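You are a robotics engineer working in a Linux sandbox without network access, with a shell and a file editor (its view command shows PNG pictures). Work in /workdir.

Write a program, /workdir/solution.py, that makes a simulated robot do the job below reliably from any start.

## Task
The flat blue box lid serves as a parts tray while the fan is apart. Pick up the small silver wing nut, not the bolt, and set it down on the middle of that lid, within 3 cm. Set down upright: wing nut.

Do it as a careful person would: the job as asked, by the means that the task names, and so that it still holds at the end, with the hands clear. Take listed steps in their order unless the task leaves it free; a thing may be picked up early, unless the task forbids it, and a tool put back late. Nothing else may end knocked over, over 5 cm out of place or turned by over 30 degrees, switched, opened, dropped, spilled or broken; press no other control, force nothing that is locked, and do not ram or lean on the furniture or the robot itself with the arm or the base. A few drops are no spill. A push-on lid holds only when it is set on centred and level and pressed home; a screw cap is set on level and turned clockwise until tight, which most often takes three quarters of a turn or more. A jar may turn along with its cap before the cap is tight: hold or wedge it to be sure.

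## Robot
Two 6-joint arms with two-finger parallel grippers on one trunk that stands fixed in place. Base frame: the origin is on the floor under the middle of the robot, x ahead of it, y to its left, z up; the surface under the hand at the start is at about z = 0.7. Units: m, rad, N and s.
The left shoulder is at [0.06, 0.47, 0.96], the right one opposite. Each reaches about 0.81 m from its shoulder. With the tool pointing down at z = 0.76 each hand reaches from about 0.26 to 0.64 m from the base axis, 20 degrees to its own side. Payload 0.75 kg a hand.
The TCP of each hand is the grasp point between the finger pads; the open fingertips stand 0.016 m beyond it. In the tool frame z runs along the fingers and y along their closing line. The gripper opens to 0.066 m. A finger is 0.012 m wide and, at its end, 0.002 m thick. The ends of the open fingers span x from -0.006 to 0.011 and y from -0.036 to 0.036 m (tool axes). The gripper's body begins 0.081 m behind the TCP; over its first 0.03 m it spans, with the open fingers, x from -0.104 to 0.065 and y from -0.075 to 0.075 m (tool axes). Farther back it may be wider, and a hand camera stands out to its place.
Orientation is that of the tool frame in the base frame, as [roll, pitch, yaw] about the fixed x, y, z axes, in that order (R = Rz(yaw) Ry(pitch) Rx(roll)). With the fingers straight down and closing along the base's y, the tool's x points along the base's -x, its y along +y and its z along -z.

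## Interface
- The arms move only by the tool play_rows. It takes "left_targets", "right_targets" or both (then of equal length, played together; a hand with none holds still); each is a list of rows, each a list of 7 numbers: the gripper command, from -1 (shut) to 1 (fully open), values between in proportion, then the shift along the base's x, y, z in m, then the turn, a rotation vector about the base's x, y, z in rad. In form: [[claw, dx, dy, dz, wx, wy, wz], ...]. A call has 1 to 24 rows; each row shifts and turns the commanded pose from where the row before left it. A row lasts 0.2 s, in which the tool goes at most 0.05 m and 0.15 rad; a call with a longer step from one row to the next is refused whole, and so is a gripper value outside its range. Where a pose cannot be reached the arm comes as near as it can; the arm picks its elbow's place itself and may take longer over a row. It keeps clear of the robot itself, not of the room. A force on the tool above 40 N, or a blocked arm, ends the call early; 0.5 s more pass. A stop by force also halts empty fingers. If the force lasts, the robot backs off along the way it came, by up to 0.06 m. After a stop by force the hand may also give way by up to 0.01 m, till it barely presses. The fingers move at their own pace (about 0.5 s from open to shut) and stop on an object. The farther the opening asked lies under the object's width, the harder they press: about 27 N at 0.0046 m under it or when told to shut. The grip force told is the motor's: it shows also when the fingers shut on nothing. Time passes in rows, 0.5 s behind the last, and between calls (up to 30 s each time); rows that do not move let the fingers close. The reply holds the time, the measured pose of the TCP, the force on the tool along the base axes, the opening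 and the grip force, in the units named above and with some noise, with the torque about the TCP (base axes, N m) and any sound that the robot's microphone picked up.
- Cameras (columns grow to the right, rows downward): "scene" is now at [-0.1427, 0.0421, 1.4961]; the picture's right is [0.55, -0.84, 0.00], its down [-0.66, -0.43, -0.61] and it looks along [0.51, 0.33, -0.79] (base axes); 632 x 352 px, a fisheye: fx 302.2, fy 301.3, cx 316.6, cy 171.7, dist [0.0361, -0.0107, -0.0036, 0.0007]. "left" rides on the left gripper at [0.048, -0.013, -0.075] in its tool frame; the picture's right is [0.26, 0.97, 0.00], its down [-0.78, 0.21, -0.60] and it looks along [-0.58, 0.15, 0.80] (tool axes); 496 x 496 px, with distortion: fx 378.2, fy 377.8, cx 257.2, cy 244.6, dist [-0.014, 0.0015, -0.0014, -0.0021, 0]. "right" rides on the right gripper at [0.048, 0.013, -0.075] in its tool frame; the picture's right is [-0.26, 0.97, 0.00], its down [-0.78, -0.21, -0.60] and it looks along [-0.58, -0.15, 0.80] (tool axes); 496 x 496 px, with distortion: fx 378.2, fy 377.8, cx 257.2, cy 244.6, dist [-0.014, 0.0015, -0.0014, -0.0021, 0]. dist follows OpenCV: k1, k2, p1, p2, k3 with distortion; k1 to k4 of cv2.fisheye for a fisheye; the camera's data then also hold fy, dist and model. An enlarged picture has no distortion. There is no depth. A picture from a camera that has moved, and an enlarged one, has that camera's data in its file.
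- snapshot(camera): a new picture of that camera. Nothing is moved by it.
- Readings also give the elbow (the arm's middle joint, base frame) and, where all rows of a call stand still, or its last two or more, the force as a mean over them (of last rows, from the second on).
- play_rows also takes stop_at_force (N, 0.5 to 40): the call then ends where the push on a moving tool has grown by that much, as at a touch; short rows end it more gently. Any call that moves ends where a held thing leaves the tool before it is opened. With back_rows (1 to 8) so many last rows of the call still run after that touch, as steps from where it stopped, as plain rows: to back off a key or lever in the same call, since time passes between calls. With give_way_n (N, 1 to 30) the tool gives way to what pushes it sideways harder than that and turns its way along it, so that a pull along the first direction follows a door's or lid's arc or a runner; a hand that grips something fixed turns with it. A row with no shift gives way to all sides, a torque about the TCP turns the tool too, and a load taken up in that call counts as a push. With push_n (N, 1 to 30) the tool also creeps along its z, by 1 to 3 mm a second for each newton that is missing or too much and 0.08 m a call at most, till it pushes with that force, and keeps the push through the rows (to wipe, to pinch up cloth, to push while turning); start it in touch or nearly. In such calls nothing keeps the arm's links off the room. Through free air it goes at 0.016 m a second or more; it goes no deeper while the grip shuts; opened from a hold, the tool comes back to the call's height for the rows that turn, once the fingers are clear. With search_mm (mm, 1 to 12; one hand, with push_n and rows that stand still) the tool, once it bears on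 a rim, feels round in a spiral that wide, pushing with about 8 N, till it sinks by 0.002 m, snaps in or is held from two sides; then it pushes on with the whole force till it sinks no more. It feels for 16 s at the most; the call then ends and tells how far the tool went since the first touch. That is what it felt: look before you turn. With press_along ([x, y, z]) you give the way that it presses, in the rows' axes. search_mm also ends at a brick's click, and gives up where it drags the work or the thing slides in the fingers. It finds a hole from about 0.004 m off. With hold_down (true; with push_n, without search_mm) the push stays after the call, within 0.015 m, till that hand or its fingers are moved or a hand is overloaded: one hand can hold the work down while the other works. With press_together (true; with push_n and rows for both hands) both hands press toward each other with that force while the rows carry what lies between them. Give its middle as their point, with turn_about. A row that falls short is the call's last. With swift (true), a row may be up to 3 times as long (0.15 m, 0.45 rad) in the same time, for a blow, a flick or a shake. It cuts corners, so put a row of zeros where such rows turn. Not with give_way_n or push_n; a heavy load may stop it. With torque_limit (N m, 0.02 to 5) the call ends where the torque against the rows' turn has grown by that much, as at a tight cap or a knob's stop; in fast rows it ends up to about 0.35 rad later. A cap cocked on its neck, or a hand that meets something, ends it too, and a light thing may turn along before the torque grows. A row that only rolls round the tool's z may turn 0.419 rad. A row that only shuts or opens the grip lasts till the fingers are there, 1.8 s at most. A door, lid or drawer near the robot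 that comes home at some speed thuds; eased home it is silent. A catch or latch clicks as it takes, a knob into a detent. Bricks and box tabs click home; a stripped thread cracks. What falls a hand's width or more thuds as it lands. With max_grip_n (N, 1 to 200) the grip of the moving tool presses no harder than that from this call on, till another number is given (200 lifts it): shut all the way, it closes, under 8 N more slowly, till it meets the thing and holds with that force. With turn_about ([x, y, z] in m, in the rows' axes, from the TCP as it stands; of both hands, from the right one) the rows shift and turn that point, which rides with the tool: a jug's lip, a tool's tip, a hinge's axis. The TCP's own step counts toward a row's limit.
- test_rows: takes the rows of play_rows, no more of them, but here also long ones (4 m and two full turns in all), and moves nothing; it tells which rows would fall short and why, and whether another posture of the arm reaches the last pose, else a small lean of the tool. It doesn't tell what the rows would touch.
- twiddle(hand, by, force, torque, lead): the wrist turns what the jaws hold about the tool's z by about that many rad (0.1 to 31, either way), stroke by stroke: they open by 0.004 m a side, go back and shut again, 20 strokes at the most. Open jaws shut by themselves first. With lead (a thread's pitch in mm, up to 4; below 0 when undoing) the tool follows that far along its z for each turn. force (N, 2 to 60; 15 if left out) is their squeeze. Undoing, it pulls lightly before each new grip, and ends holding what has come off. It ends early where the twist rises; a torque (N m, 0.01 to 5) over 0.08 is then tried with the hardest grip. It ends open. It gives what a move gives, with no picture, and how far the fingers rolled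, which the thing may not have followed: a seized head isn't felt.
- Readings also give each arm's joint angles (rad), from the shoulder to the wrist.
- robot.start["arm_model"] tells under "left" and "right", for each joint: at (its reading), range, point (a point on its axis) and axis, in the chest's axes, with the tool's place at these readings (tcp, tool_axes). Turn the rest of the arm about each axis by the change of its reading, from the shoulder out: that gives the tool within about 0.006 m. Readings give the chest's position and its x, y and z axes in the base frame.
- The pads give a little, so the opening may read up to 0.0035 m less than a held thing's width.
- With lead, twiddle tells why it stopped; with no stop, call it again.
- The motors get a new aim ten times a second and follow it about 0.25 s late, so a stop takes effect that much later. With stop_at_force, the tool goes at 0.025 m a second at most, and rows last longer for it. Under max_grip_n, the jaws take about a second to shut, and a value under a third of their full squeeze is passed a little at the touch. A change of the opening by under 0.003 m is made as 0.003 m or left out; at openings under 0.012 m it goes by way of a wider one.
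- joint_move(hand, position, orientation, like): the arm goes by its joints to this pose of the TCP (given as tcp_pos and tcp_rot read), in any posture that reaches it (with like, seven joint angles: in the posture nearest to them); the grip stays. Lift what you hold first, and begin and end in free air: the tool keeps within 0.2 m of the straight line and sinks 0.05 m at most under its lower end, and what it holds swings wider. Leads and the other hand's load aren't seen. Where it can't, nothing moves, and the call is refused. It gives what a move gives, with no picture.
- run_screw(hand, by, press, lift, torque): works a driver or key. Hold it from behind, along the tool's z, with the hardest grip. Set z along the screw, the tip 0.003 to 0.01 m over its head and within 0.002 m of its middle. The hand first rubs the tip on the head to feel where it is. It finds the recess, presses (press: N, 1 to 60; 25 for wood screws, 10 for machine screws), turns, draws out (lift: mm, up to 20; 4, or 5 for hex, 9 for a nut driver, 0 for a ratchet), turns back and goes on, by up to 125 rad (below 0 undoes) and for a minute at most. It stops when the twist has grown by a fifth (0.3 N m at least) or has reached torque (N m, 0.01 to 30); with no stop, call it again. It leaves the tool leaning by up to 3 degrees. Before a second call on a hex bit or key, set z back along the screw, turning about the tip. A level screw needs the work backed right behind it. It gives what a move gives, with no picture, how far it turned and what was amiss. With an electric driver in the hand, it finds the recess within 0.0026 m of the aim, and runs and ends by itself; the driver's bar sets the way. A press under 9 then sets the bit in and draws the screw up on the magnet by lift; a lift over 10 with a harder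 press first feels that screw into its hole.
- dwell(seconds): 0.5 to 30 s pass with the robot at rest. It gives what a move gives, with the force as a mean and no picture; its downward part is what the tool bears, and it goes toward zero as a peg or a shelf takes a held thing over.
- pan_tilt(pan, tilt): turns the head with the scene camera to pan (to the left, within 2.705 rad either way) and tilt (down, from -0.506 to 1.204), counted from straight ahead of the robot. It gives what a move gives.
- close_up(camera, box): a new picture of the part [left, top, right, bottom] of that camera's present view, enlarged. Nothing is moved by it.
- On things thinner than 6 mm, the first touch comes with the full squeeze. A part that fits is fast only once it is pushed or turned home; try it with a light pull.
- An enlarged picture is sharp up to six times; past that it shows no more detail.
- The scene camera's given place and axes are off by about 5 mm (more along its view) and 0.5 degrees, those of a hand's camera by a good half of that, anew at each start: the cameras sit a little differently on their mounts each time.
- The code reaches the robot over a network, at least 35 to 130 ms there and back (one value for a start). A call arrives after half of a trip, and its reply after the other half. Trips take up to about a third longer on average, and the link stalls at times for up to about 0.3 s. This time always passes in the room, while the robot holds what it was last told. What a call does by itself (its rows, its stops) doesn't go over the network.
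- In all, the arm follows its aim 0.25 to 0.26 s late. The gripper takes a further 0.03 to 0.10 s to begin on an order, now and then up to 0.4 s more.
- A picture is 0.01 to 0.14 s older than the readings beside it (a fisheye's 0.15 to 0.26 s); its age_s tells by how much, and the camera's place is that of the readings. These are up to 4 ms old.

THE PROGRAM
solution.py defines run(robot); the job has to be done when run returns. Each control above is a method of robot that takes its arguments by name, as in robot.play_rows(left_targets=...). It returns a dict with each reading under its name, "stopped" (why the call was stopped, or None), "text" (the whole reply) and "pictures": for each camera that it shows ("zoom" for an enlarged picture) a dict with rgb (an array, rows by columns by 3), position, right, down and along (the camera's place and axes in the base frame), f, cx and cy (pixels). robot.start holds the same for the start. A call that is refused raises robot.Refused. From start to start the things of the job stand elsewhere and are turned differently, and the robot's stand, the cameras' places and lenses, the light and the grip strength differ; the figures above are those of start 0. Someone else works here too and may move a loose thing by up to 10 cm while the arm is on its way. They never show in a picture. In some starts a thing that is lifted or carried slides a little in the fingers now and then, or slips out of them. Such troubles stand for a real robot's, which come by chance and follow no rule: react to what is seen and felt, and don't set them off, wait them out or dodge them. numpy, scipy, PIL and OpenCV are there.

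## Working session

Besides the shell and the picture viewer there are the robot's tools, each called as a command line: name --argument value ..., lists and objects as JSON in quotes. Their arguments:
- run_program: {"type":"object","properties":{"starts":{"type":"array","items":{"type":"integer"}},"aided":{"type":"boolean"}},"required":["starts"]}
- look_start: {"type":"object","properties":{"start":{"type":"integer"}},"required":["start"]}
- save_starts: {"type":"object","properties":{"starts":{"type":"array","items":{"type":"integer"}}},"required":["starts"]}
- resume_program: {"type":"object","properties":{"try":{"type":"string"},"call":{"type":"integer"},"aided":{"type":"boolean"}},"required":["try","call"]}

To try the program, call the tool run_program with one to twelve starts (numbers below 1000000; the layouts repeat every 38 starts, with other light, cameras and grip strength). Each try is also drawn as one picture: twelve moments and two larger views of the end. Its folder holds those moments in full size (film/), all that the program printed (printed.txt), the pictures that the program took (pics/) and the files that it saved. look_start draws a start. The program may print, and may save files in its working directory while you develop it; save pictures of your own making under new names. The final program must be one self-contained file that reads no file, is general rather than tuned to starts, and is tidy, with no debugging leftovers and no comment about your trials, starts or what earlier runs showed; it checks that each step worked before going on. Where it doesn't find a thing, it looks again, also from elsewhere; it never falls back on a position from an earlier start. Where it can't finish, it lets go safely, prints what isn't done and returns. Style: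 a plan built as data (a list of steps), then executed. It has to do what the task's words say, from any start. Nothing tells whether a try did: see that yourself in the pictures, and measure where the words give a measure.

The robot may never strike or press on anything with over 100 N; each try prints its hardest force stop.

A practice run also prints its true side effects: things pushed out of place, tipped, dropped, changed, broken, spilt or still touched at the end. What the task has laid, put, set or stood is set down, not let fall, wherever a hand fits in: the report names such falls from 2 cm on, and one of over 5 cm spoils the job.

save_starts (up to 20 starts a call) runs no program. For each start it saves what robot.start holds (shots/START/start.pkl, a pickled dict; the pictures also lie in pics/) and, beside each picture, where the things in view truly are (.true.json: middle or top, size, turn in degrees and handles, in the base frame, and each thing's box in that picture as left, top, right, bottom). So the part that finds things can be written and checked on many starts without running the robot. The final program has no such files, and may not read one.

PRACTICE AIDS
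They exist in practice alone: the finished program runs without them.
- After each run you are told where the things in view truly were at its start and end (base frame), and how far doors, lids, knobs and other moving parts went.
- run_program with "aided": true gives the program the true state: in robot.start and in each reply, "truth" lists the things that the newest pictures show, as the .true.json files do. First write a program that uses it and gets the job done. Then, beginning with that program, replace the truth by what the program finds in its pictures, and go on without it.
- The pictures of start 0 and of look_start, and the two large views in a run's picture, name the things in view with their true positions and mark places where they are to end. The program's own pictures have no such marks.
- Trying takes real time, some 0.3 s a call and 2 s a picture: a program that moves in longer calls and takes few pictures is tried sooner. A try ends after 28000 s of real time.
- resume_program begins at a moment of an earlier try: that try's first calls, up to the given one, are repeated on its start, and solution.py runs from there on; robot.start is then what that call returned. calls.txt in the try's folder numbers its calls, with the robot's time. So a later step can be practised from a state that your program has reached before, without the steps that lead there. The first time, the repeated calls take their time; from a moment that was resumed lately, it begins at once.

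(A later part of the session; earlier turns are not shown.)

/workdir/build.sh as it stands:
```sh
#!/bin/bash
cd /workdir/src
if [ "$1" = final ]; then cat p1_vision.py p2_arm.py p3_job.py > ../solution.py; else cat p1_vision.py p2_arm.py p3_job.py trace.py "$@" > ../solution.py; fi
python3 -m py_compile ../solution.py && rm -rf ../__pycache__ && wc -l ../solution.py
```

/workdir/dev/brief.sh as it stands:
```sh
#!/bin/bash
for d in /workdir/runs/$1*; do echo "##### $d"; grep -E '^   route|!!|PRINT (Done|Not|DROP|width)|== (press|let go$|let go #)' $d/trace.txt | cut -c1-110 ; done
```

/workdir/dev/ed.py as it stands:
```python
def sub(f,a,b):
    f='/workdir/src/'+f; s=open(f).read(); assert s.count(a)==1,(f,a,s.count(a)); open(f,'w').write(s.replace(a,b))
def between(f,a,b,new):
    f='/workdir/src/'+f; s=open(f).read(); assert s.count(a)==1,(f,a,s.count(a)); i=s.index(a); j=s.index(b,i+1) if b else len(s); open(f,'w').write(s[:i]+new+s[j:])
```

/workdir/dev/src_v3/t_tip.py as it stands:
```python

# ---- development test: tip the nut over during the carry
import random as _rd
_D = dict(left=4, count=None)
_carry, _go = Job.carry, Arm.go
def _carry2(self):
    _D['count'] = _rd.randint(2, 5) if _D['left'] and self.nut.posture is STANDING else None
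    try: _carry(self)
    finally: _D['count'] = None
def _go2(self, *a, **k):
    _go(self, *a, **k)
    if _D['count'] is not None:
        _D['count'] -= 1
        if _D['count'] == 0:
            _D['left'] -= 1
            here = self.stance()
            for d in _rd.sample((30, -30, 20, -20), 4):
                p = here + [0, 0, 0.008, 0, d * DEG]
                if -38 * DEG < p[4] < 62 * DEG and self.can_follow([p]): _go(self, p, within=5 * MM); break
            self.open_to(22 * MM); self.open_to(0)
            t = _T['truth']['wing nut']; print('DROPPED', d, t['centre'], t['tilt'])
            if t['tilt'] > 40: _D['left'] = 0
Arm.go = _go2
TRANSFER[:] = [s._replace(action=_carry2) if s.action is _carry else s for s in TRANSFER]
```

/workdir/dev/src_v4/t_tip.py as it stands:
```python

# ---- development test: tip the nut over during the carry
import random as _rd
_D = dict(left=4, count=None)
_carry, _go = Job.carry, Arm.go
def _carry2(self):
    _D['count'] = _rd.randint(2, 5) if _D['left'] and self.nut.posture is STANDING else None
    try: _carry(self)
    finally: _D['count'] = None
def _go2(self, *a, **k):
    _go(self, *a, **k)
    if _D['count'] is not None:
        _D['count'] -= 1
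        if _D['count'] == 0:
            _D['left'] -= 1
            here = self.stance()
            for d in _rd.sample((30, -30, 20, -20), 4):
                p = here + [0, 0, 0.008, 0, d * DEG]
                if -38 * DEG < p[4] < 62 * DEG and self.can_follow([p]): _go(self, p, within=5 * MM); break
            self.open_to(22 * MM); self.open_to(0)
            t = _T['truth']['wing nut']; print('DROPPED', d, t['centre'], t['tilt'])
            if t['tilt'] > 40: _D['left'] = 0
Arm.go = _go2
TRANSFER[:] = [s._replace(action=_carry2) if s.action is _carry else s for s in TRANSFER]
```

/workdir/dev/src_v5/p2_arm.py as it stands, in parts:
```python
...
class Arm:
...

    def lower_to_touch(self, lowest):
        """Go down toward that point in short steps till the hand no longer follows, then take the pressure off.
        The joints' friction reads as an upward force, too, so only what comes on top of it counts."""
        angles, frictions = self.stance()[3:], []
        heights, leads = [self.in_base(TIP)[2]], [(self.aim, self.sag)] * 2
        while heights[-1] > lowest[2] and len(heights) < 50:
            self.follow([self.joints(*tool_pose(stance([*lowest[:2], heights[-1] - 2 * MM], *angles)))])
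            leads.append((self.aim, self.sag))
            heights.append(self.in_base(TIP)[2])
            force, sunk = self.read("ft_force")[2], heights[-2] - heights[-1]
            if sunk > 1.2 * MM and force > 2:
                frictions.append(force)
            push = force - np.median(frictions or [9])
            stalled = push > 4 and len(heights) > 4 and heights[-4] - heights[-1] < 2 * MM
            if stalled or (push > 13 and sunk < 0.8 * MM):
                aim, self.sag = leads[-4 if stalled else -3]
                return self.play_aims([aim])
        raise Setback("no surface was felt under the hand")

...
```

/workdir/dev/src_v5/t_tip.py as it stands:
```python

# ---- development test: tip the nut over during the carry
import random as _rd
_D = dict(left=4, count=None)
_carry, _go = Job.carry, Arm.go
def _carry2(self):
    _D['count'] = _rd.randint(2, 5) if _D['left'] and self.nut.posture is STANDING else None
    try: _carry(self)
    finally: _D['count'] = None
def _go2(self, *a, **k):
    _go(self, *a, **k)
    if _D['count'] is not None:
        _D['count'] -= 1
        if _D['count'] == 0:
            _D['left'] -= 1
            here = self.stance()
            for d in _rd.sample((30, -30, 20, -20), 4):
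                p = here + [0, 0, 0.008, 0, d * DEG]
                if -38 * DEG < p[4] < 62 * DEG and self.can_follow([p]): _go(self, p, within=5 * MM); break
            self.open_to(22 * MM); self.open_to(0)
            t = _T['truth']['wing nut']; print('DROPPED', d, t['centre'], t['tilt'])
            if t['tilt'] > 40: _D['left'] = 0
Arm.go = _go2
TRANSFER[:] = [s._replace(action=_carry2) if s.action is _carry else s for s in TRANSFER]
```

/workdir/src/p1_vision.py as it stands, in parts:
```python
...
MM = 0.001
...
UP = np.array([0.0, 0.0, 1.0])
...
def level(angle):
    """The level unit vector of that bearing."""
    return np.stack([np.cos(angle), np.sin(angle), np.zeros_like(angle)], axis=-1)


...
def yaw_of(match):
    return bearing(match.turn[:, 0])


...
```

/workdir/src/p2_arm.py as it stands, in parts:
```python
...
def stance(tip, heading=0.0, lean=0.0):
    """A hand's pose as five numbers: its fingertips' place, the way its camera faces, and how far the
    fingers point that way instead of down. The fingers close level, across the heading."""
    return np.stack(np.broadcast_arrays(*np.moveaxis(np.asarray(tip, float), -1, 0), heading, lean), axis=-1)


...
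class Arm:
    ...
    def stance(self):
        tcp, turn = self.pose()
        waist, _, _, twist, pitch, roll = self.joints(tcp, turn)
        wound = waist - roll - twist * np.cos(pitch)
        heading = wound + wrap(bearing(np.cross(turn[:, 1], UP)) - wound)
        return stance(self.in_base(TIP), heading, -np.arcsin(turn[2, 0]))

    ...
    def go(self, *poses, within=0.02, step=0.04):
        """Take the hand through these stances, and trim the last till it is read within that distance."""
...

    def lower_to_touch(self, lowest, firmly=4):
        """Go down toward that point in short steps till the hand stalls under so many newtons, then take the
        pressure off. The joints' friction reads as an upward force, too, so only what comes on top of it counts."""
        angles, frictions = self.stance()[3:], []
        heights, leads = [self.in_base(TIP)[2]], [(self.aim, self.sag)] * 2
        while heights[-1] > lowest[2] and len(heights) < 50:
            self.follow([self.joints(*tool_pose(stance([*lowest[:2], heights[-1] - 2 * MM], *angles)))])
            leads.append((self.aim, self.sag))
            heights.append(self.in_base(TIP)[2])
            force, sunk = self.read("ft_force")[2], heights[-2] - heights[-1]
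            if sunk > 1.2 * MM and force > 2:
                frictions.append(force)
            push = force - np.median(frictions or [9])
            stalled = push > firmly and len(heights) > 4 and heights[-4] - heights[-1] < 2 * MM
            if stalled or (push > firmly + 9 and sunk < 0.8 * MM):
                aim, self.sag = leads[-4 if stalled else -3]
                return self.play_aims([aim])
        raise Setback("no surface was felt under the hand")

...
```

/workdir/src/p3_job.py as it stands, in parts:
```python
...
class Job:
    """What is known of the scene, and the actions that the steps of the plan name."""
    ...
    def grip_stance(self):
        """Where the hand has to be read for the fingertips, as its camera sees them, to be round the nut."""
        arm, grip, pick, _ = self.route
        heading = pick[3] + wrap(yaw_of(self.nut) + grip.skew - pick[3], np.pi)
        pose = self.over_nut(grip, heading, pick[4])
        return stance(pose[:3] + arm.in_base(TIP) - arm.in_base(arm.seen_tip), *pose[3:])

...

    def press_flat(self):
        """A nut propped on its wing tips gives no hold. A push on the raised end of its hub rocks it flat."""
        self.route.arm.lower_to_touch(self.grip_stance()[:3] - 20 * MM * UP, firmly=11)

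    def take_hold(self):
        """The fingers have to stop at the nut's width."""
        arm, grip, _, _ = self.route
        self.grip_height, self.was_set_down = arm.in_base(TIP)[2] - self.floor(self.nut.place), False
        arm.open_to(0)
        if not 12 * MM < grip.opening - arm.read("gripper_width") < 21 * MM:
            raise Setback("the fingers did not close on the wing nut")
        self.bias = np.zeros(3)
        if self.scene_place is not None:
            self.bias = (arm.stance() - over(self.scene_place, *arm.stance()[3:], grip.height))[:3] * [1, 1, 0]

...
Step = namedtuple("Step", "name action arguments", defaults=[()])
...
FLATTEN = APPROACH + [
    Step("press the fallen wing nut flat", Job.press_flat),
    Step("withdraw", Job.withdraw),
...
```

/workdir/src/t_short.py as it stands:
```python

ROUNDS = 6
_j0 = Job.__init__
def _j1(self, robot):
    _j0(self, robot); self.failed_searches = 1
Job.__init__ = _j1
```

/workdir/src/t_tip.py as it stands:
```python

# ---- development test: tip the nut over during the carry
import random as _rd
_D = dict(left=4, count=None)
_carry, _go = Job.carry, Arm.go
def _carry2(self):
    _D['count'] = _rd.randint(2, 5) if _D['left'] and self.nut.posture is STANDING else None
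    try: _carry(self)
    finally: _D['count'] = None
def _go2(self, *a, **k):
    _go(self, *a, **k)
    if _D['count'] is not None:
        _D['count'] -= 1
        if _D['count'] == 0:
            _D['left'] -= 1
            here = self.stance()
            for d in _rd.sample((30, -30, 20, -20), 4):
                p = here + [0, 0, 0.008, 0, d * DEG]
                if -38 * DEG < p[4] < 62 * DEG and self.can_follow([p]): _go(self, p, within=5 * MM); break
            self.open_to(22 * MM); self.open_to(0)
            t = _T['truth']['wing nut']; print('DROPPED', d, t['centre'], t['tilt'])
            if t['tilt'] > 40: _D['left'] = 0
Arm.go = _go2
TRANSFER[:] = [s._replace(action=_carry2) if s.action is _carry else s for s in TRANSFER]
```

```bash
cd /workdir/dev; cat > /tmp/e.py <<'EOF'
from ed import *
P1, P2, P3 = 'p1_vision.py', 'p2_arm.py', 'p3_job.py'
sub(P2, 'def lower_to_touch(self, lowest, firmly=4):', 'def lower_to_touch(self, lowest):')
sub(P2, '''        """Go down toward that point in short steps till the hand stalls under so many newtons, then take the
        pressure off. The joints' friction reads as an upward force, too, so only what comes on top of it counts."""''','''        """Go down toward that point in short steps till the hand no longer follows, then take the pressure off.
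        The joints' friction reads as an upward force, too, so only what comes on top of it counts."""''')
sub(P2, 'stalled = push > firmly and', 'stalled = push > 4 and')
sub(P2, '(push > firmly + 9 and sunk', '(push > 13 and sunk')
between(P3, '    def press_flat(self):', '    def take_hold(self):', '''    def rock_flat(self):
        """A nut propped on its wing tips gives no hold. A stroke over its hub, away from the wings, rocks it flat."""
        arm = self.route.arm
        arm.lower_to_touch(self.grip_stance()[:3] - 15 * MM * UP)
        touch, stroke = arm.stance(), stance(-6 * MM * level(yaw_of(self.nut)) - 4 * MM * UP)
        for share in (0.5, 1):
            arm.go(touch + share * stroke)

''')
sub(P3, 'Step("press the fallen wing nut flat", Job.press_flat)', 'Step("rock the fallen wing nut flat", Job.rock_flat)')
EOF
PYTHONPATH=. python3 /tmp/e.py; cd ..; sed -i 's/== (press/== (rock/' dev/brief.sh; ./build.sh t_resume.py t_short.py; sed -i 's/ROUNDS = 6/ROUNDS = 1/' solution.py
```

```text
1170 ../solution.py
```

resume_program --try "036_start333" --call 47 --aided true

```text
start 333: the program ran to its end; ended at 110 s after 41 calls; force stops 0; side effects: wing nut tipped; picture: runs/048_start333/film.png
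truly, at the start (base frame, m): wing nut middle [0.315, -0.197, 0.71], turned 9.0 degrees; box lid middle [0.333, 0.088, 0.712], turned -116.0 degrees; bolt middle [0.4, -0.22, 0.709], turned -90.0 degrees; paint brush middle [0.51, -0.33, 0.708], turned 5.0 degrees; sponge middle [0.63, -0.165, 0.716]; washing up bowl middle [0.74, 0.09, 0.775], turned -90.0 degrees
truly, at the end (base frame, m): wing nut middle [0.318, 0.06, 0.725], turned -170.0 degrees; box lid middle [0.332, 0.091, 0.712], turned -116.0 degrees; paint brush middle [0.51, -0.33, 0.708], turned 5.0 degrees; bolt middle [0.4, -0.22, 0.709], turned -90.0 degrees; sponge middle [0.63, -0.165, 0.716]
Not done: the wing nut was not seen to stand on the middle of the lid.
```

resume_program --try "036_start333" --call 77 --aided true

```text
start 333: the program ran to its end; ended at 147 s after 37 calls; force stops 0; side effects: wing nut tipped; picture: runs/049_start333/film.png
truly, at the start (base frame, m): wing nut middle [0.315, -0.197, 0.71], turned 9.0 degrees; box lid middle [0.333, 0.088, 0.712], turned -116.0 degrees; bolt middle [0.4, -0.22, 0.709], turned -90.0 degrees; paint brush middle [0.51, -0.33, 0.708], turned 5.0 degrees; sponge middle [0.63, -0.165, 0.716]; washing up bowl middle [0.74, 0.09, 0.775], turned -90.0 degrees
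truly, at the end (base frame, m): wing nut middle [0.32, 0.046, 0.726], turned -165.0 degrees; box lid middle [0.333, 0.088, 0.712], turned -116.0 degrees; paint brush middle [0.51, -0.33, 0.708], turned 5.0 degrees; bolt middle [0.4, -0.22, 0.709], turned -90.0 degrees; sponge middle [0.63, -0.165, 0.716]
Not done: the wing nut was not seen to stand on the middle of the lid.
```

resume_program --try "044_start333" --call 260 --aided true

```text
start 333: the program ran to its end; ended at 413 s after 48 calls; force stops 0; side effects: wing nut tipped; picture: runs/050_start333/film.png
truly, at the start (base frame, m): wing nut middle [0.315, -0.197, 0.71], turned 9.0 degrees; box lid middle [0.333, 0.088, 0.712], turned -116.0 degrees; bolt middle [0.4, -0.22, 0.709], turned -90.0 degrees; paint brush middle [0.51, -0.33, 0.708], turned 5.0 degrees; sponge middle [0.63, -0.165, 0.716]; washing up bowl middle [0.74, 0.09, 0.775], turned -90.0 degrees
truly, at the end (base frame, m): wing nut middle [0.356, 0.08, 0.726], turned -168.0 degrees; box lid middle [0.335, 0.092, 0.712], turned -116.0 degrees; paint brush middle [0.51, -0.33, 0.708], turned 5.0 degrees; bolt middle [0.4, -0.22, 0.709], turned -90.0 degrees; sponge middle [0.63, -0.165, 0.716]
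Not done: the wing nut was not seen to stand on the middle of the lid.
```

```bash
cd /workdir; for d in runs/04[89]* runs/05*; do echo $d; sed -n '/== rock the fallen/,/== clear the view/p' $d/trace.txt | cut -c1-130 | head -50; done
```

```text
runs/048_start333
== rock the fallen wing nut flat #20
      #21 l n2 tip [319.5  51.7  40.4] w 6.6 F [ 1.1 -4.2  4.3] t 88.2  
      #22 l n2 tip [320.7  52.3  38.2] w 6.6 F [-1.3  1.4  7. ] t 89.2  
      #23 l n2 tip [320.9  52.2  34.3] w 6.6 F [ 0.9 -0.1  4.1] t 90.2  
      #24 l n2 tip [321.4  50.6  33.7] w 6.6 F [-2.3  3.7  5.7] t 91.2  
                     true wing nut [0.32, 0.053, 0.725] -166.0 107
      #25 l n2 tip [321.8  50.3  33.7] w 6.6 F [-9.  14.8  5.6] t 92.2  
                     true wing nut [0.32, 0.052, 0.725] -166.0 106
      #26 l n2 tip [321.5  50.6  32.7] w 6.6 F [-0.5 -0.9  5.3] t 93.1  
                     true wing nut [0.32, 0.053, 0.725] -165.0 99
                     true box lid [0.333, 0.09, 0.712] -116.0 0
      #27 l n2 tip [321.1  51.3  31.7] w 6.6 F [-6.2 10.3  6.4] t 94.1  
                     true wing nut [0.319, 0.054, 0.726] -165.0 90
                     true box lid [0.332, 0.091, 0.712] -116.0 0
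      #28 l n2 tip [321.5  51.3  31.6] w 6.6 F [  5.5 -10.4  13.2] t 95.1  
      #29 l n2 tip [323.2  51.6  31.4] w 6.9 F [-7.9 13.4 13.4] t 96.0  
                     true wing nut [0.321, 0.054, 0.726] -165.0 89
      #30 l n1 tip [322.6  52.3  31.4] w 6.9 F [-0.1 -0.3  5.1] t 96.8  
                     true wing nut [0.32, 0.055, 0.726] -165.0 91
      #31 l n2 tip [323.5  50.6  31.8] w 6.9 F [-10.6  15.8   9.5] t 97.8  
                     true wing nut [0.321, 0.055, 0.727] -165.0 86
      #32 l n2 tip [326.4  44.4  31.9] w 7.5 F [-6.5 11.6 12.1] t 98.7  
                     true wing nut [0.323, 0.051, 0.73] -163.0 60
== withdraw #32
      #33 l n6 tip [324.7  47.8  79.3] w 6.6 F [-0.8  0.6 -9.4] t 100.5  
                     true wing nut [0.318, 0.06, 0.725] -170.0 114
== clear the view #33
runs/049_start333
== rock the fallen wing nut flat #18
      #19 l n2 tip [318.2  51.2  41.6] w 7.8 F [ 1.9 -2.8  4.9] t 126.7  
      #20 l n2 tip [318.6  51.   39.1] w 7.8 F [ 1.9 -2.5  4.6] t 127.7  
      #21 l n2 tip [317.9  52.4  36.2] w 7.8 F [ 0.3 -1.2  4.6] t 128.6  
      #22 l n2 tip [318.7  50.1  34.4] w 7.8 F [-9.5 14.3  5.6] t 129.6  
      #23 l n2 tip [319.6  48.9  33.6] w 7.8 F [ 2.6 -4.1  7.8] t 130.5  
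                     true wing nut [0.318, 0.052, 0.725] -166.0 110
      #24 l n2 tip [318.9  49.7  34. ] w 8.1 F [-3.   6.3  7.9] t 131.5  
                     true wing nut [0.318, 0.053, 0.725] -166.0 114
      #25 l n2 tip [319.   49.7  34. ] w 8.1 F [-0.2  1.7  9. ] t 132.5  
      #26 l n1 tip [319.   49.5  34. ] w 7.8 F [-8.4 11.8  5.9] t 133.3  
                     true wing nut [0.318, 0.053, 0.725] -166.0 113
      #27 l n2 tip [319.3  47.1  33. ] w 7.8 F [-7.6 14.8  6.8] t 134.2  
                     true wing nut [0.318, 0.052, 0.725] -165.0 101
      #28 l n2 tip [321.1  42.5  31.4] w 7.8 F [-9.1 16.5  7.2] t 135.2  
                     true wing nut [0.32, 0.046, 0.726] -165.0 90
== withdraw #28
      #29 l n6 tip [321.5  41.7  84.2] w 7.8 F [-1.   0.  -7.8] t 137.0  
== clear the view #29
runs/050_start333
== rock the fallen wing nut flat #26
      #27 l n2 tip [352.6  89.9  42.5] w 7.5 F [ 3.  -4.5  4.3] t 388.2  
      #28 l n2 tip [355.1  85.3  41.7] w 7.5 F [-9.5 14.5  4.4] t 389.2  
      #29 l n2 tip [351.9  89.5  37.4] w 7.5 F [ 12.1 -15.5  -8.5] t 390.2  
      #30 l n2 tip [354.9  86.2  38.4] w 7.5 F [-9.8 14.   4.5] t 391.1  
      #31 l n2 tip [352.2  89.   35.5] w 7.5 F [ 2.9 -3.4  4.4] t 392.1  
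      #32 l n2 tip [354.4  86.6  34.9] w 7.5 F [-8.4 13.1  5.9] t 393.1  
      #33 l n2 tip [353.8  87.2  31.9] w 7.5 F [-1.8  2.6  3.4] t 394.0  
                     true wing nut [0.354, 0.087, 0.726] -168.0 90
      #34 l n2 tip [354.2  86.1  31.7] w 7.5 F [-10.8  12.7   6.9] t 395.0  
                     true wing nut [0.354, 0.086, 0.726] -168.0 90
      #35 l n2 tip [354.5  86.   31.6] w 7.5 F [ 1.5 -3.2 11.7] t 396.0  
      #36 l n2 tip [354.5  86.1  31.6] w 7.5 F [-3.2  1.9 10.9] t 396.9  
      #37 l n1 tip [354.5  86.1  31.6] w 7.5 F [-0.6 -0.2  5.8] t 397.7  
      #38 l n2 tip [355.6  82.2  31.9] w 7.5 F [-11.   14.9   6.7] t 398.7  
                     true wing nut [0.355, 0.084, 0.726] -168.0 90
      #39 l n2 tip [357.7  78.7  31.8] w 7.8 F [-7.5 14.3 11.8] t 399.6  
                     true wing nut [0.357, 0.08, 0.726] -168.0 90
== withdraw #39
      #40 l n7 tip [355.5  77.9  79.8] w 7.5 F [ 0.   0.5 -8.1] t 401.6  
                     true wing nut [0.356, 0.08, 0.726] -168.0 90
== clear the view #40
```

```bash
cd /workdir/dev; cat > /tmp/e.py <<'EOF'
from ed import *
P1, P2, P3 = 'p1_vision.py', 'p2_arm.py', 'p3_job.py'
between(P3, '    def rock_flat(self):', '    def take_hold(self):', '''    def rock_flat(self):
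        """A nut propped on its wing tips gives no hold. Stroking its hub away from the wings rocks it flat, and
        the fingers sink till it is."""
        arm = self.route.arm
        arm.lower_to_touch(self.grip_stance()[:3] - 15 * MM * UP)
        for _ in range(3):
            before = arm.stance()
            arm.go(before - stance(2.5 * MM * level(yaw_of(self.nut)) + 2 * MM * UP))
            if arm.stance()[2] > before[2] - 0.4 * MM:
                break

''')
EOF
PYTHONPATH=. python3 /tmp/e.py; cd ..; ./build.sh t_resume.py t_short.py; sed -i 's/ROUNDS = 6/ROUNDS = 1/' solution.py
```

```text
1173 ../solution.py
```

resume_program --try "036_start333" --call 47 --aided true

```text
start 333: the program ran to its end; ended at 247 s after 92 calls; force stops 0; side effects: wing nut tipped; picture: runs/051_start333/film.png
truly, at the start (base frame, m): wing nut middle [0.315, -0.197, 0.71], turned 9.0 degrees; box lid middle [0.333, 0.088, 0.712], turned -116.0 degrees; bolt middle [0.4, -0.22, 0.709], turned -90.0 degrees; paint brush middle [0.51, -0.33, 0.708], turned 5.0 degrees; sponge middle [0.63, -0.165, 0.716]; washing up bowl middle [0.74, 0.09, 0.775], turned -90.0 degrees
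truly, at the end (base frame, m): wing nut middle [0.322, 0.045, 0.726], turned -158.0 degrees; box lid middle [0.333, 0.088, 0.712], turned -116.0 degrees; paint brush middle [0.51, -0.33, 0.708], turned 5.0 degrees; bolt middle [0.4, -0.22, 0.709], turned -90.0 degrees; fourth rim clip of the small front guard middle [0.597, -0.523, 0.779], turned to 70.0 degrees (shut 0.0, open 70.0); sponge middle [0.63, -0.165, 0.716]
truly, parts that move: fourth rim clip of the small front guard turns from 0 (shut) to 70 (open) degrees: 70 at the start, 70 to 70 on the way, 70 at the end
Not done: the wing nut was not seen to stand on the middle of the lid.
```

resume_program --try "036_start333" --call 47 --aided true

```text
start 333: the program ran to its end; ended at 113 s after 39 calls; force stops 0; side effects: wing nut tipped; picture: runs/052_start333/film.png
truly, at the start (base frame, m): wing nut middle [0.315, -0.197, 0.71], turned 9.0 degrees; box lid middle [0.333, 0.088, 0.712], turned -116.0 degrees; bolt middle [0.4, -0.22, 0.709], turned -90.0 degrees; paint brush middle [0.51, -0.33, 0.708], turned 5.0 degrees; sponge middle [0.63, -0.165, 0.716]; washing up bowl middle [0.74, 0.09, 0.775], turned -90.0 degrees
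truly, at the end (base frame, m): wing nut middle [0.32, 0.053, 0.725], turned -166.0 degrees; box lid middle [0.333, 0.088, 0.712], turned -116.0 degrees; paint brush middle [0.51, -0.33, 0.708], turned 5.0 degrees; bolt middle [0.4, -0.22, 0.709], turned -90.0 degrees; sponge middle [0.63, -0.165, 0.716]
Not done: the wing nut was not seen to stand on the middle of the lid.
```

resume_program --try "036_start333" --call 77 --aided true

```text
start 333: the program ran to its end; ended at 283 s after 87 calls; force stops 0; side effects: wing nut tipped; picture: runs/053_start333/film.png
truly, at the start (base frame, m): wing nut middle [0.315, -0.197, 0.71], turned 9.0 degrees; box lid middle [0.333, 0.088, 0.712], turned -116.0 degrees; bolt middle [0.4, -0.22, 0.709], turned -90.0 degrees; paint brush middle [0.51, -0.33, 0.708], turned 5.0 degrees; sponge middle [0.63, -0.165, 0.716]; washing up bowl middle [0.74, 0.09, 0.775], turned -90.0 degrees
truly, at the end (base frame, m): wing nut middle [0.318, 0.051, 0.726], turned -160.0 degrees; box lid middle [0.333, 0.089, 0.712], turned -116.0 degrees; paint brush middle [0.51, -0.33, 0.708], turned 5.0 degrees; bolt middle [0.4, -0.22, 0.709], turned -90.0 degrees; fourth rim clip of the small front guard middle [0.597, -0.523, 0.779], turned to 70.0 degrees (shut 0.0, open 70.0); sponge middle [0.63, -0.165, 0.716]
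truly, parts that move: fourth rim clip of the small front guard turns from 0 (shut) to 70 (open) degrees: 70 at the start, 70 to 70 on the way, 70 at the end
Not done: the wing nut was not seen to stand on the middle of the lid.
```

resume_program --try "044_start333" --call 260 --aided true

```text
start 333: the program ran to its end; ended at 409 s after 44 calls; force stops 0; side effects: wing nut tipped; picture: runs/054_start333/film.png
truly, at the start (base frame, m): wing nut middle [0.315, -0.197, 0.71], turned 9.0 degrees; box lid middle [0.333, 0.088, 0.712], turned -116.0 degrees; bolt middle [0.4, -0.22, 0.709], turned -90.0 degrees; paint brush middle [0.51, -0.33, 0.708], turned 5.0 degrees; sponge middle [0.63, -0.165, 0.716]; washing up bowl middle [0.74, 0.09, 0.775], turned -90.0 degrees
truly, at the end (base frame, m): wing nut middle [0.355, 0.084, 0.726], turned -166.0 degrees; box lid middle [0.334, 0.092, 0.712], turned -116.0 degrees; paint brush middle [0.51, -0.33, 0.708], turned 5.0 degrees; bolt middle [0.4, -0.22, 0.709], turned -90.0 degrees; sponge middle [0.63, -0.165, 0.716]
Not done: the wing nut was not seen to stand on the middle of the lid.
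```

```bash
cd /workdir; for d in runs/05[1-4]*; do echo $d; sed -n '/== rock the fallen/,/== clear the view/p' $d/trace.txt | cut -c1-130 | tail -16;  grep -E ' nut 0' $d/trace.txt | tail -1; done; ./build.sh t_tip.py
```

```text
runs/051_start333
      #29 l n2 tip [321.9  50.   34.1] w 6.6 F [  9.1 -11.7  -5. ] t 97.4  
      #30 l n2 tip [322.4  49.4  33.7] w 6.6 F [  7.  -13.2   9.1] t 98.4  
                     true wing nut [0.32, 0.053, 0.725] -166.0 110
      #31 l n2 tip [321.8  50.1  33.9] w 6.9 F [ 0.3 -0.1 10.3] t 99.4  
                     true wing nut [0.32, 0.053, 0.725] -166.0 113
      #32 l n1 tip [323.   48.4  33.7] w 6.6 F [-9.3 15.2  5. ] t 100.1  
                     true wing nut [0.32, 0.052, 0.725] -159.0 107
      #33 l n2 tip [323.6  47.9  33.1] w 6.6 F [-8.1 12.2  7.7] t 101.1  
                     true wing nut [0.32, 0.052, 0.725] -159.0 102
      #34 l n2 tip [324.9  44.6  31.9] w 6.6 F [-9.6 16.3  7.7] t 102.0  
                     true wing nut [0.321, 0.048, 0.726] -158.0 90
      #35 l n2 tip [325.9  41.6  31.6] w 6.6 F [-9.2 17.  10. ] t 103.0  
                     true wing nut [0.322, 0.045, 0.726] -158.0 90
== withdraw #35
      #36 l n7 tip [323.1  41.9  82.5] w 6.6 F [-0.5  1.2 -8.7] t 105.0  
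== clear the view #36
   #85 nut 0.47 [316.2  31.2   9.5] P1 yaw 114 tilt 3.7 px/mm 4.8 cpu 1.1 ([0.322, 0.045, 0.726], -158.0, 90)
runs/052_start333
      #23 l n2 tip [320.5  51.1  37. ] w 6.6 F [-8.9 13.6  5.4] t 93.3  
      #24 l n2 tip [322.5  49.5  35.9] w 6.6 F [-4.2  5.3  4.6] t 94.5  
      #25 l n2 tip [321.4  49.5  34.5] w 6.6 F [ 2.1 -0.2  4.5] t 95.5  
      #26 l n2 tip [321.1  49.   33.7] w 6.6 F [ 2.7 -6.7  7.1] t 96.4  
                     true wing nut [0.32, 0.053, 0.725] -166.0 110
      #27 l n2 tip [321.   49.5  33.7] w 6.6 F [  7.6 -11.6   7.5] t 97.4  
                     true wing nut [0.32, 0.053, 0.725] -166.0 111
      #28 l n2 tip [320.8  50.   34. ] w 6.6 F [ 1.3 -6.9  8.8] t 98.4  
                     true wing nut [0.32, 0.053, 0.725] -166.0 114
      #29 l n1 tip [320.6  50.1  34. ] w 6.6 F [-1.8  5.7  4.7] t 99.1  
      #30 l n2 tip [320.   48.   33.9] w 6.6 F [-8.5 13.3  6.2] t 100.1  
                     true wing nut [0.32, 0.053, 0.725] -166.0 107
== withdraw #30
      #31 l n7 tip [319.9  48.1  88.6] w 6.6 F [-0.2  1.2 -9.1] t 102.1  
                     true wing nut [0.32, 0.053, 0.725] -166.0 114
== clear the view #31
   #36 nut 0.46 [333.   44.8   4.6] P2 yaw 102 tilt 3.5 px/mm 1.9 cpu 5.0 ([0.32, 0.053, 0.725], -166.0, 114)
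runs/053_start333
                     true wing nut [0.318, 0.053, 0.725] -166.0 113
      #28 l n2 tip [320.4  49.8  33.4] w 7.8 F [ 10.4 -17.6  -1.4] t 137.1  
                     true wing nut [0.319, 0.053, 0.725] -166.0 107
      #29 l n2 tip [321.6  50.1  32.6] w 8.1 F [-0.2  1.2  9.3] t 138.0  
                     true wing nut [0.319, 0.053, 0.726] -166.0 102
      #30 l n1 tip [319.6  50.6  33.3] w 7.8 F [-9.6 13.3  6.2] t 138.8  
                     true wing nut [0.318, 0.054, 0.725] -165.0 106
                     true box lid [0.333, 0.089, 0.712] -116.0 0
      #31 l n2 tip [322.5  47.9  31.3] w 8.1 F [-9.8 16.1  8.9] t 139.8  
                     true wing nut [0.319, 0.052, 0.727] -164.0 86
      #32 l n2 tip [323.   47.3  31.3] w 8.4 F [-9.2 17.1  9.9] t 140.7  
                     true wing nut [0.32, 0.052, 0.727] -165.0 84
== withdraw #32
      #33 l n5 tip [321.7  46.9  83.2] w 7.8 F [-0.5  0.7 -9.5] t 142.3  
                     true wing nut [0.318, 0.051, 0.726] -160.0 90
== clear the view #33
   #82 nut 0.46 [312.5  37.2   9.8] P1 yaw 111 tilt 3.9 px/mm 4.8 cpu 1.4 ([0.318, 0.051, 0.726], -160.0, 90)
runs/054_start333
      #29 l n2 tip [353.6  87.1  34.2] w 7.8 F [-3.3  5.5  5.2] t 391.7  
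                     true box lid [0.334, 0.092, 0.712] -116.0 0
      #30 l n2 tip [353.5  86.3  33.9] w 7.8 F [-9.1 13.7  6.8] t 392.7  
                     true wing nut [0.353, 0.09, 0.725] -167.0 110
      #31 l n2 tip [353.7  86.2  33.7] w 7.5 F [-5.3  9.   8. ] t 393.7  
      #32 l n2 tip [354.2  84.8  33.4] w 7.8 F [-8.7 10.2  8.6] t 394.6  
                     true wing nut [0.353, 0.089, 0.725] -166.0 103
      #33 l n1 tip [353.8  84.5  33.4] w 7.5 F [-3.6  3.4  2.9] t 395.4  
                     true wing nut [0.353, 0.089, 0.725] -166.0 102
      #34 l n2 tip [354.9  81.8  31.9] w 7.5 F [-9.9 14.1  6.5] t 396.4  
                     true wing nut [0.354, 0.087, 0.726] -166.0 89
      #35 l n2 tip [356.1  79.7  31.7] w 7.5 F [-7.7 11.2 10.2] t 397.3  
                     true wing nut [0.355, 0.084, 0.726] -166.0 90
== withdraw #35
      #36 l n5 tip [355.6  78.1  81.5] w 7.5 F [-0.3  0.4 -8.6] t 398.9  
== clear the view #36
   #41 nut 0.42 [364.8  87.5   3.2] P1 yaw 104 tilt 5.7 px/mm 1.9 cpu 4.8 ([0.355, 0.084, 0.726], -166.0, 90)
1181 ../solution.py
```

run_program --starts '[142,143,144,145,146,147,148,149]' --aided true

```text
start 142: the program ran to its end; ended at 409 s after 323 calls; force stops 0; side effects: none; picture: runs/055_start142/film.png
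truly, at the start (base frame, m): wing nut middle [0.312, -0.074, 0.71], turned 9.0 degrees; box lid middle [0.324, 0.235, 0.712], turned -176.0 degrees; bolt middle [0.45, -0.12, 0.709], turned -90.0 degrees; paint brush middle [0.56, -0.23, 0.708], turned 5.0 degrees; washing up bowl middle [0.79, 0.19, 0.775], turned -90.0 degrees; sponge middle [0.68, -0.065, 0.716]
truly, at the end (base frame, m): wing nut middle [0.33, 0.226, 0.729], turned -2.0 degrees; box lid middle [0.328, 0.226, 0.712], turned -179.0 degrees; fourth rim clip of the small front guard middle [0.647, -0.423, 0.779], turned to 70.0 degrees (shut 0.0, open 70.0); paint brush middle [0.56, -0.23, 0.708], turned 5.0 degrees; bolt middle [0.45, -0.12, 0.709], turned -90.0 degrees; black sling bag middle [0.531, -0.696, 0.722]
truly, parts that move: fourth rim clip of the small front guard turns from 0 (shut) to 70 (open) degrees: 70 at the start, 70 to 70 on the way, 70 at the end
DROPPED 30 [0.355, 0.1, 0.733] 0
Could not carry it: the wing nut slipped out of the fingers.
Could not grip it: the fingers did not close on the wing nut.
Could not grip it: the fingers did not close on the wing nut.
Could not grip it: the fingers did not close on the wing nut.
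Could not grip it: the fingers did not close on the wing nut.
DROPPED -20 [0.381, 0.116, 0.788] 20
Done: the wing nut stands 2 mm from the middle of the lid.

start 143: the program ran to its end; ended at 1021 s after 476 calls; force stops 0; side effects: wing nut tipped; wing nut was dropped, not set down; wing nut was let fall 6 cm into its place; picture: runs/055_start143/film.png
truly, at the start (base frame, m): box lid middle [0.333, 0.088, 0.712], turned -116.0 degrees; bolt middle [0.4, -0.22, 0.709], turned -90.0 degrees; paint brush middle [0.51, -0.33, 0.708], turned 5.0 degrees; sponge middle [0.63, -0.165, 0.716]; washing up bowl middle [0.74, 0.09, 0.775], turned -90.0 degrees; third rim clip of the small front guard middle [0.815, -0.443, 0.779], turned to 70.0 degrees (shut 0.0, open 70.0)
truly, at the end (base frame, m): box lid middle [0.337, 0.079, 0.712], turned -115.0 degrees; paint brush middle [0.51, -0.33, 0.708], turned 5.0 degrees; bolt middle [0.4, -0.22, 0.709], turned -90.0 degrees; fourth rim clip of the small front guard middle [0.597, -0.523, 0.779], turned to 70.0 degrees (shut 0.0, open 70.0); sponge middle [0.63, -0.165, 0.716]
truly, parts that move: third rim clip of the small front guard turns from 0 (shut) to 70 (open) degrees: 70 at the start, 70 to 70 on the way, 70 at the end; fourth rim clip of the small front guard turns from 0 (shut) to 70 (open) degrees: 70 at the start, 70 to 70 on the way, 70 at the end
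DROPPED 30 [0.376, -0.079, 0.726] 90
Could not carry it: the wing nut slipped out of the fingers.
Could not put the fingers round the wing nut: the fingers do not settle beside the wing nut.
Could not grip it: the fingers did not close on the wing nut.
Could not find the wing nut: the wing nut was not found.
Could not find the wing nut: the wing nut was not found.
Could not hover over the wing nut: the wing nut is not where it was.
Could not find the wing nut: the wing nut was not found.
Not done: the wing nut was not seen to stand on the middle of the lid.

start 144: the program ran to its end; ended at 553 s after 375 calls; force stops 0; side effects: none; picture: runs/055_start144/film.png
truly, at the start (base frame, m): box lid middle [0.454, 0.122, 0.712], turned -87.0 degrees; bolt middle [0.45, -0.17, 0.709], turned -90.0 degrees; paint brush middle [0.56, -0.28, 0.708], turned 5.0 degrees; washing up bowl middle [0.79, 0.14, 0.775], turned -90.0 degrees; sponge middle [0.68, -0.115, 0.716]
truly, at the end (base frame, m): wing nut middle [0.458, 0.116, 0.729], turned 59.0 degrees; box lid middle [0.46, 0.118, 0.712], turned -87.0 degrees; paint brush middle [0.56, -0.28, 0.708], turned 5.0 degrees; bolt middle [0.45, -0.17, 0.709], turned -90.0 degrees; fourth rim clip of the small front guard middle [0.647, -0.473, 0.779], turned to 70.0 degrees (shut 0.0, open 70.0)
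truly, parts that move: fourth rim clip of the small front guard turns from 0 (shut) to 70 (open) degrees: 70 at the start, 70 to 70 on the way, 70 at the end
DROPPED 30 [0.295, -0.106, 0.705] 114
Could not carry it: the wing nut slipped out of the fingers.
Could not come down to the wings: the wing nut is not where it was.
Could not hover over the wing nut: the wing nut is not where it was.
Done: the wing nut stands 3 mm from the middle of the lid.

start 145: the program ran to its end; ended at 239 s after 185 calls; force stops 0; side effects: none; picture: runs/055_start145/film.png
truly, at the start (base frame, m): box lid middle [0.346, 0.118, 0.712], turned 127.0 degrees; bolt middle [0.45, -0.17, 0.709], turned -90.0 degrees; paint brush middle [0.56, -0.28, 0.708], turned 5.0 degrees; sponge middle [0.68, -0.115, 0.716]; washing up bowl middle [0.79, 0.14, 0.775], turned -90.0 degrees
truly, at the end (base frame, m): wing nut middle [0.346, 0.108, 0.729], turned 133.0 degrees; box lid middle [0.348, 0.115, 0.712], turned 127.0 degrees; paint brush middle [0.56, -0.28, 0.708], turned 5.0 degrees; bolt middle [0.45, -0.17, 0.709], turned -90.0 degrees; fourth rim clip of the small front guard middle [0.647, -0.473, 0.779], turned to 70.0 degrees (shut 0.0, open 70.0)
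truly, parts that move: fourth rim clip of the small front guard turns from 0 (shut) to 70 (open) degrees: 70 at the start, 70 to 70 on the way, 70 at the end
Could not come nearer: the wing nut is not where it was.
DROPPED 20 [0.325, 0.015, 0.725] 114
Could not carry it: the wing nut slipped out of the fingers.
Done: the wing nut stands 7 mm from the middle of the lid.

start 146: the program ran to its end; ended at 354 s after 274 calls; force stops 0; side effects: none; picture: runs/055_start146/film.png
truly, at the start (base frame, m): box lid middle [0.364, 0.134, 0.712], turned -10.0 degrees; bolt middle [0.45, -0.17, 0.709], turned -90.0 degrees; paint brush middle [0.56, -0.28, 0.708], turned 5.0 degrees; sponge middle [0.68, -0.115, 0.716]; washing up bowl middle [0.79, 0.14, 0.775], turned -90.0 degrees
truly, at the end (base frame, m): wing nut middle [0.369, 0.154, 0.729], turned 96.0 degrees; box lid middle [0.367, 0.134, 0.712], turned -11.0 degrees; paint brush middle [0.56, -0.28, 0.708], turned 5.0 degrees; bolt middle [0.45, -0.17, 0.709], turned -90.0 degrees; fourth rim clip of the small front guard middle [0.647, -0.473, 0.779], turned to 70.0 degrees (shut 0.0, open 70.0)
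truly, parts that move: fourth rim clip of the small front guard turns from 0 (shut) to 70 (open) degrees: 70 at the start, 70 to 70 on the way, 70 at the end
DROPPED 20 [0.372, -0.04, 0.71] 0
Could not carry it: the wing nut slipped out of the fingers.
DROPPED 20 [0.393, 0.066, 0.729] 0
Could not carry it: the wing nut slipped out of the fingers.
DROPPED -20 [0.402, 0.133, 0.725] 114
Could not carry it: the wing nut slipped out of the fingers.
Done: the wing nut stands 19 mm from the middle of the lid.

start 147: the program ran to its end; ended at 377 s after 288 calls; force stops 0; side effects: none; picture: runs/055_start147/film.png
truly, at the start (base frame, m): box lid middle [0.54, 0.002, 0.712], turned -127.0 degrees; bolt middle [0.339, -0.226, 0.709], turned -135.0 degrees; paint brush middle [0.339, -0.382, 0.708], turned -40.0 degrees; sponge middle [0.541, -0.35, 0.716]; fourth rim clip of the small front guard middle [0.265, -0.58, 0.779], turned to 70.0 degrees (shut 0.0, open 70.0)
truly, at the end (base frame, m): wing nut middle [0.528, 0.002, 0.729], turned -106.0 degrees; box lid middle [0.545, -0.003, 0.712], turned -126.0 degrees; paint brush middle [0.339, -0.382, 0.708], turned -40.0 degrees; bolt middle [0.339, -0.226, 0.709], turned -135.0 degrees; sponge middle [0.541, -0.35, 0.716]
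truly, parts that move: fourth rim clip of the small front guard turns from 0 (shut) to 70 (open) degrees: 70 at the start, 70 to 70 on the way, 70 at the end
Could not hover over the wing nut: the wing nut is not where it was.
DROPPED -20 [0.354, 0.069, 0.705] 114
Could not carry it: the wing nut slipped out of the fingers.
Done: the wing nut stands 17 mm from the middle of the lid.

start 148: the program ran to its end; ended at 710 s after 515 calls; force stops 0; side effects: none; picture: runs/055_start148/film.png
truly, at the start (base frame, m): box lid middle [0.371, 0.152, 0.712], turned 4.0 degrees; bolt middle [0.45, -0.22, 0.709], turned -90.0 degrees; paint brush middle [0.56, -0.33, 0.708], turned 5.0 degrees; sponge middle [0.68, -0.165, 0.716]
truly, at the end (base frame, m): wing nut middle [0.365, 0.161, 0.729], turned 148.0 degrees; box lid middle [0.368, 0.152, 0.712], turned 4.0 degrees; bolt middle [0.45, -0.22, 0.709], turned -90.0 degrees; paint brush middle [0.56, -0.33, 0.708], turned 5.0 degrees; fourth rim clip of the small front guard middle [0.647, -0.523, 0.779], turned to 70.0 degrees (shut 0.0, open 70.0)
truly, parts that move: fourth rim clip of the small front guard turns from 0 (shut) to 70 (open) degrees: 70 at the start, 70 to 70 on the way, 70 at the end
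Could not come nearer: the wing nut is not where it was.
DROPPED -20 [0.294, -0.108, 0.71] 0
Could not carry it: the wing nut slipped out of the fingers.
DROPPED 20 [0.326, -0.086, 0.705] 114
Could not carry it: the wing nut slipped out of the fingers.
Could not carry it: the left arm was stopped: stopped in row 5 (left hand): the held thing left the tool; the commanded pose is now the measured one.
Done: the wing nut stands 9 mm from the middle of the lid.

start 149: the program ran to its end; ended at 321 s after 217 calls; force stops 0; side effects: none; picture: runs/055_start149/film.png
truly, at the start (base frame, m): box lid middle [0.44, 0.157, 0.712], turned -77.0 degrees; bolt middle [0.55, -0.17, 0.709], turned -90.0 degrees; paint brush middle [0.66, -0.28, 0.708], turned 5.0 degrees; sponge middle [0.78, -0.115, 0.716]
truly, at the end (base frame, m): wing nut middle [0.448, 0.157, 0.729], turned 149.0 degrees; box lid middle [0.44, 0.157, 0.712], turned -77.0 degrees; paint brush middle [0.66, -0.28, 0.708], turned 5.0 degrees; fourth rim clip of the small front guard middle [0.747, -0.473, 0.779], turned to 70.0 degrees (shut 0.0, open 70.0)
truly, parts that move: fourth rim clip of the small front guard turns from 0 (shut) to 70 (open) degrees: 70 at the start, 70 to 70 on the way, 70 at the end
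DROPPED -20 [0.372, -0.019, 0.726] 90
Could not carry it: the wing nut slipped out of the fingers.
Could not hover over the wing nut: the wing nut is not where it was.
Done: the wing nut stands 10 mm from the middle of the lid.
```

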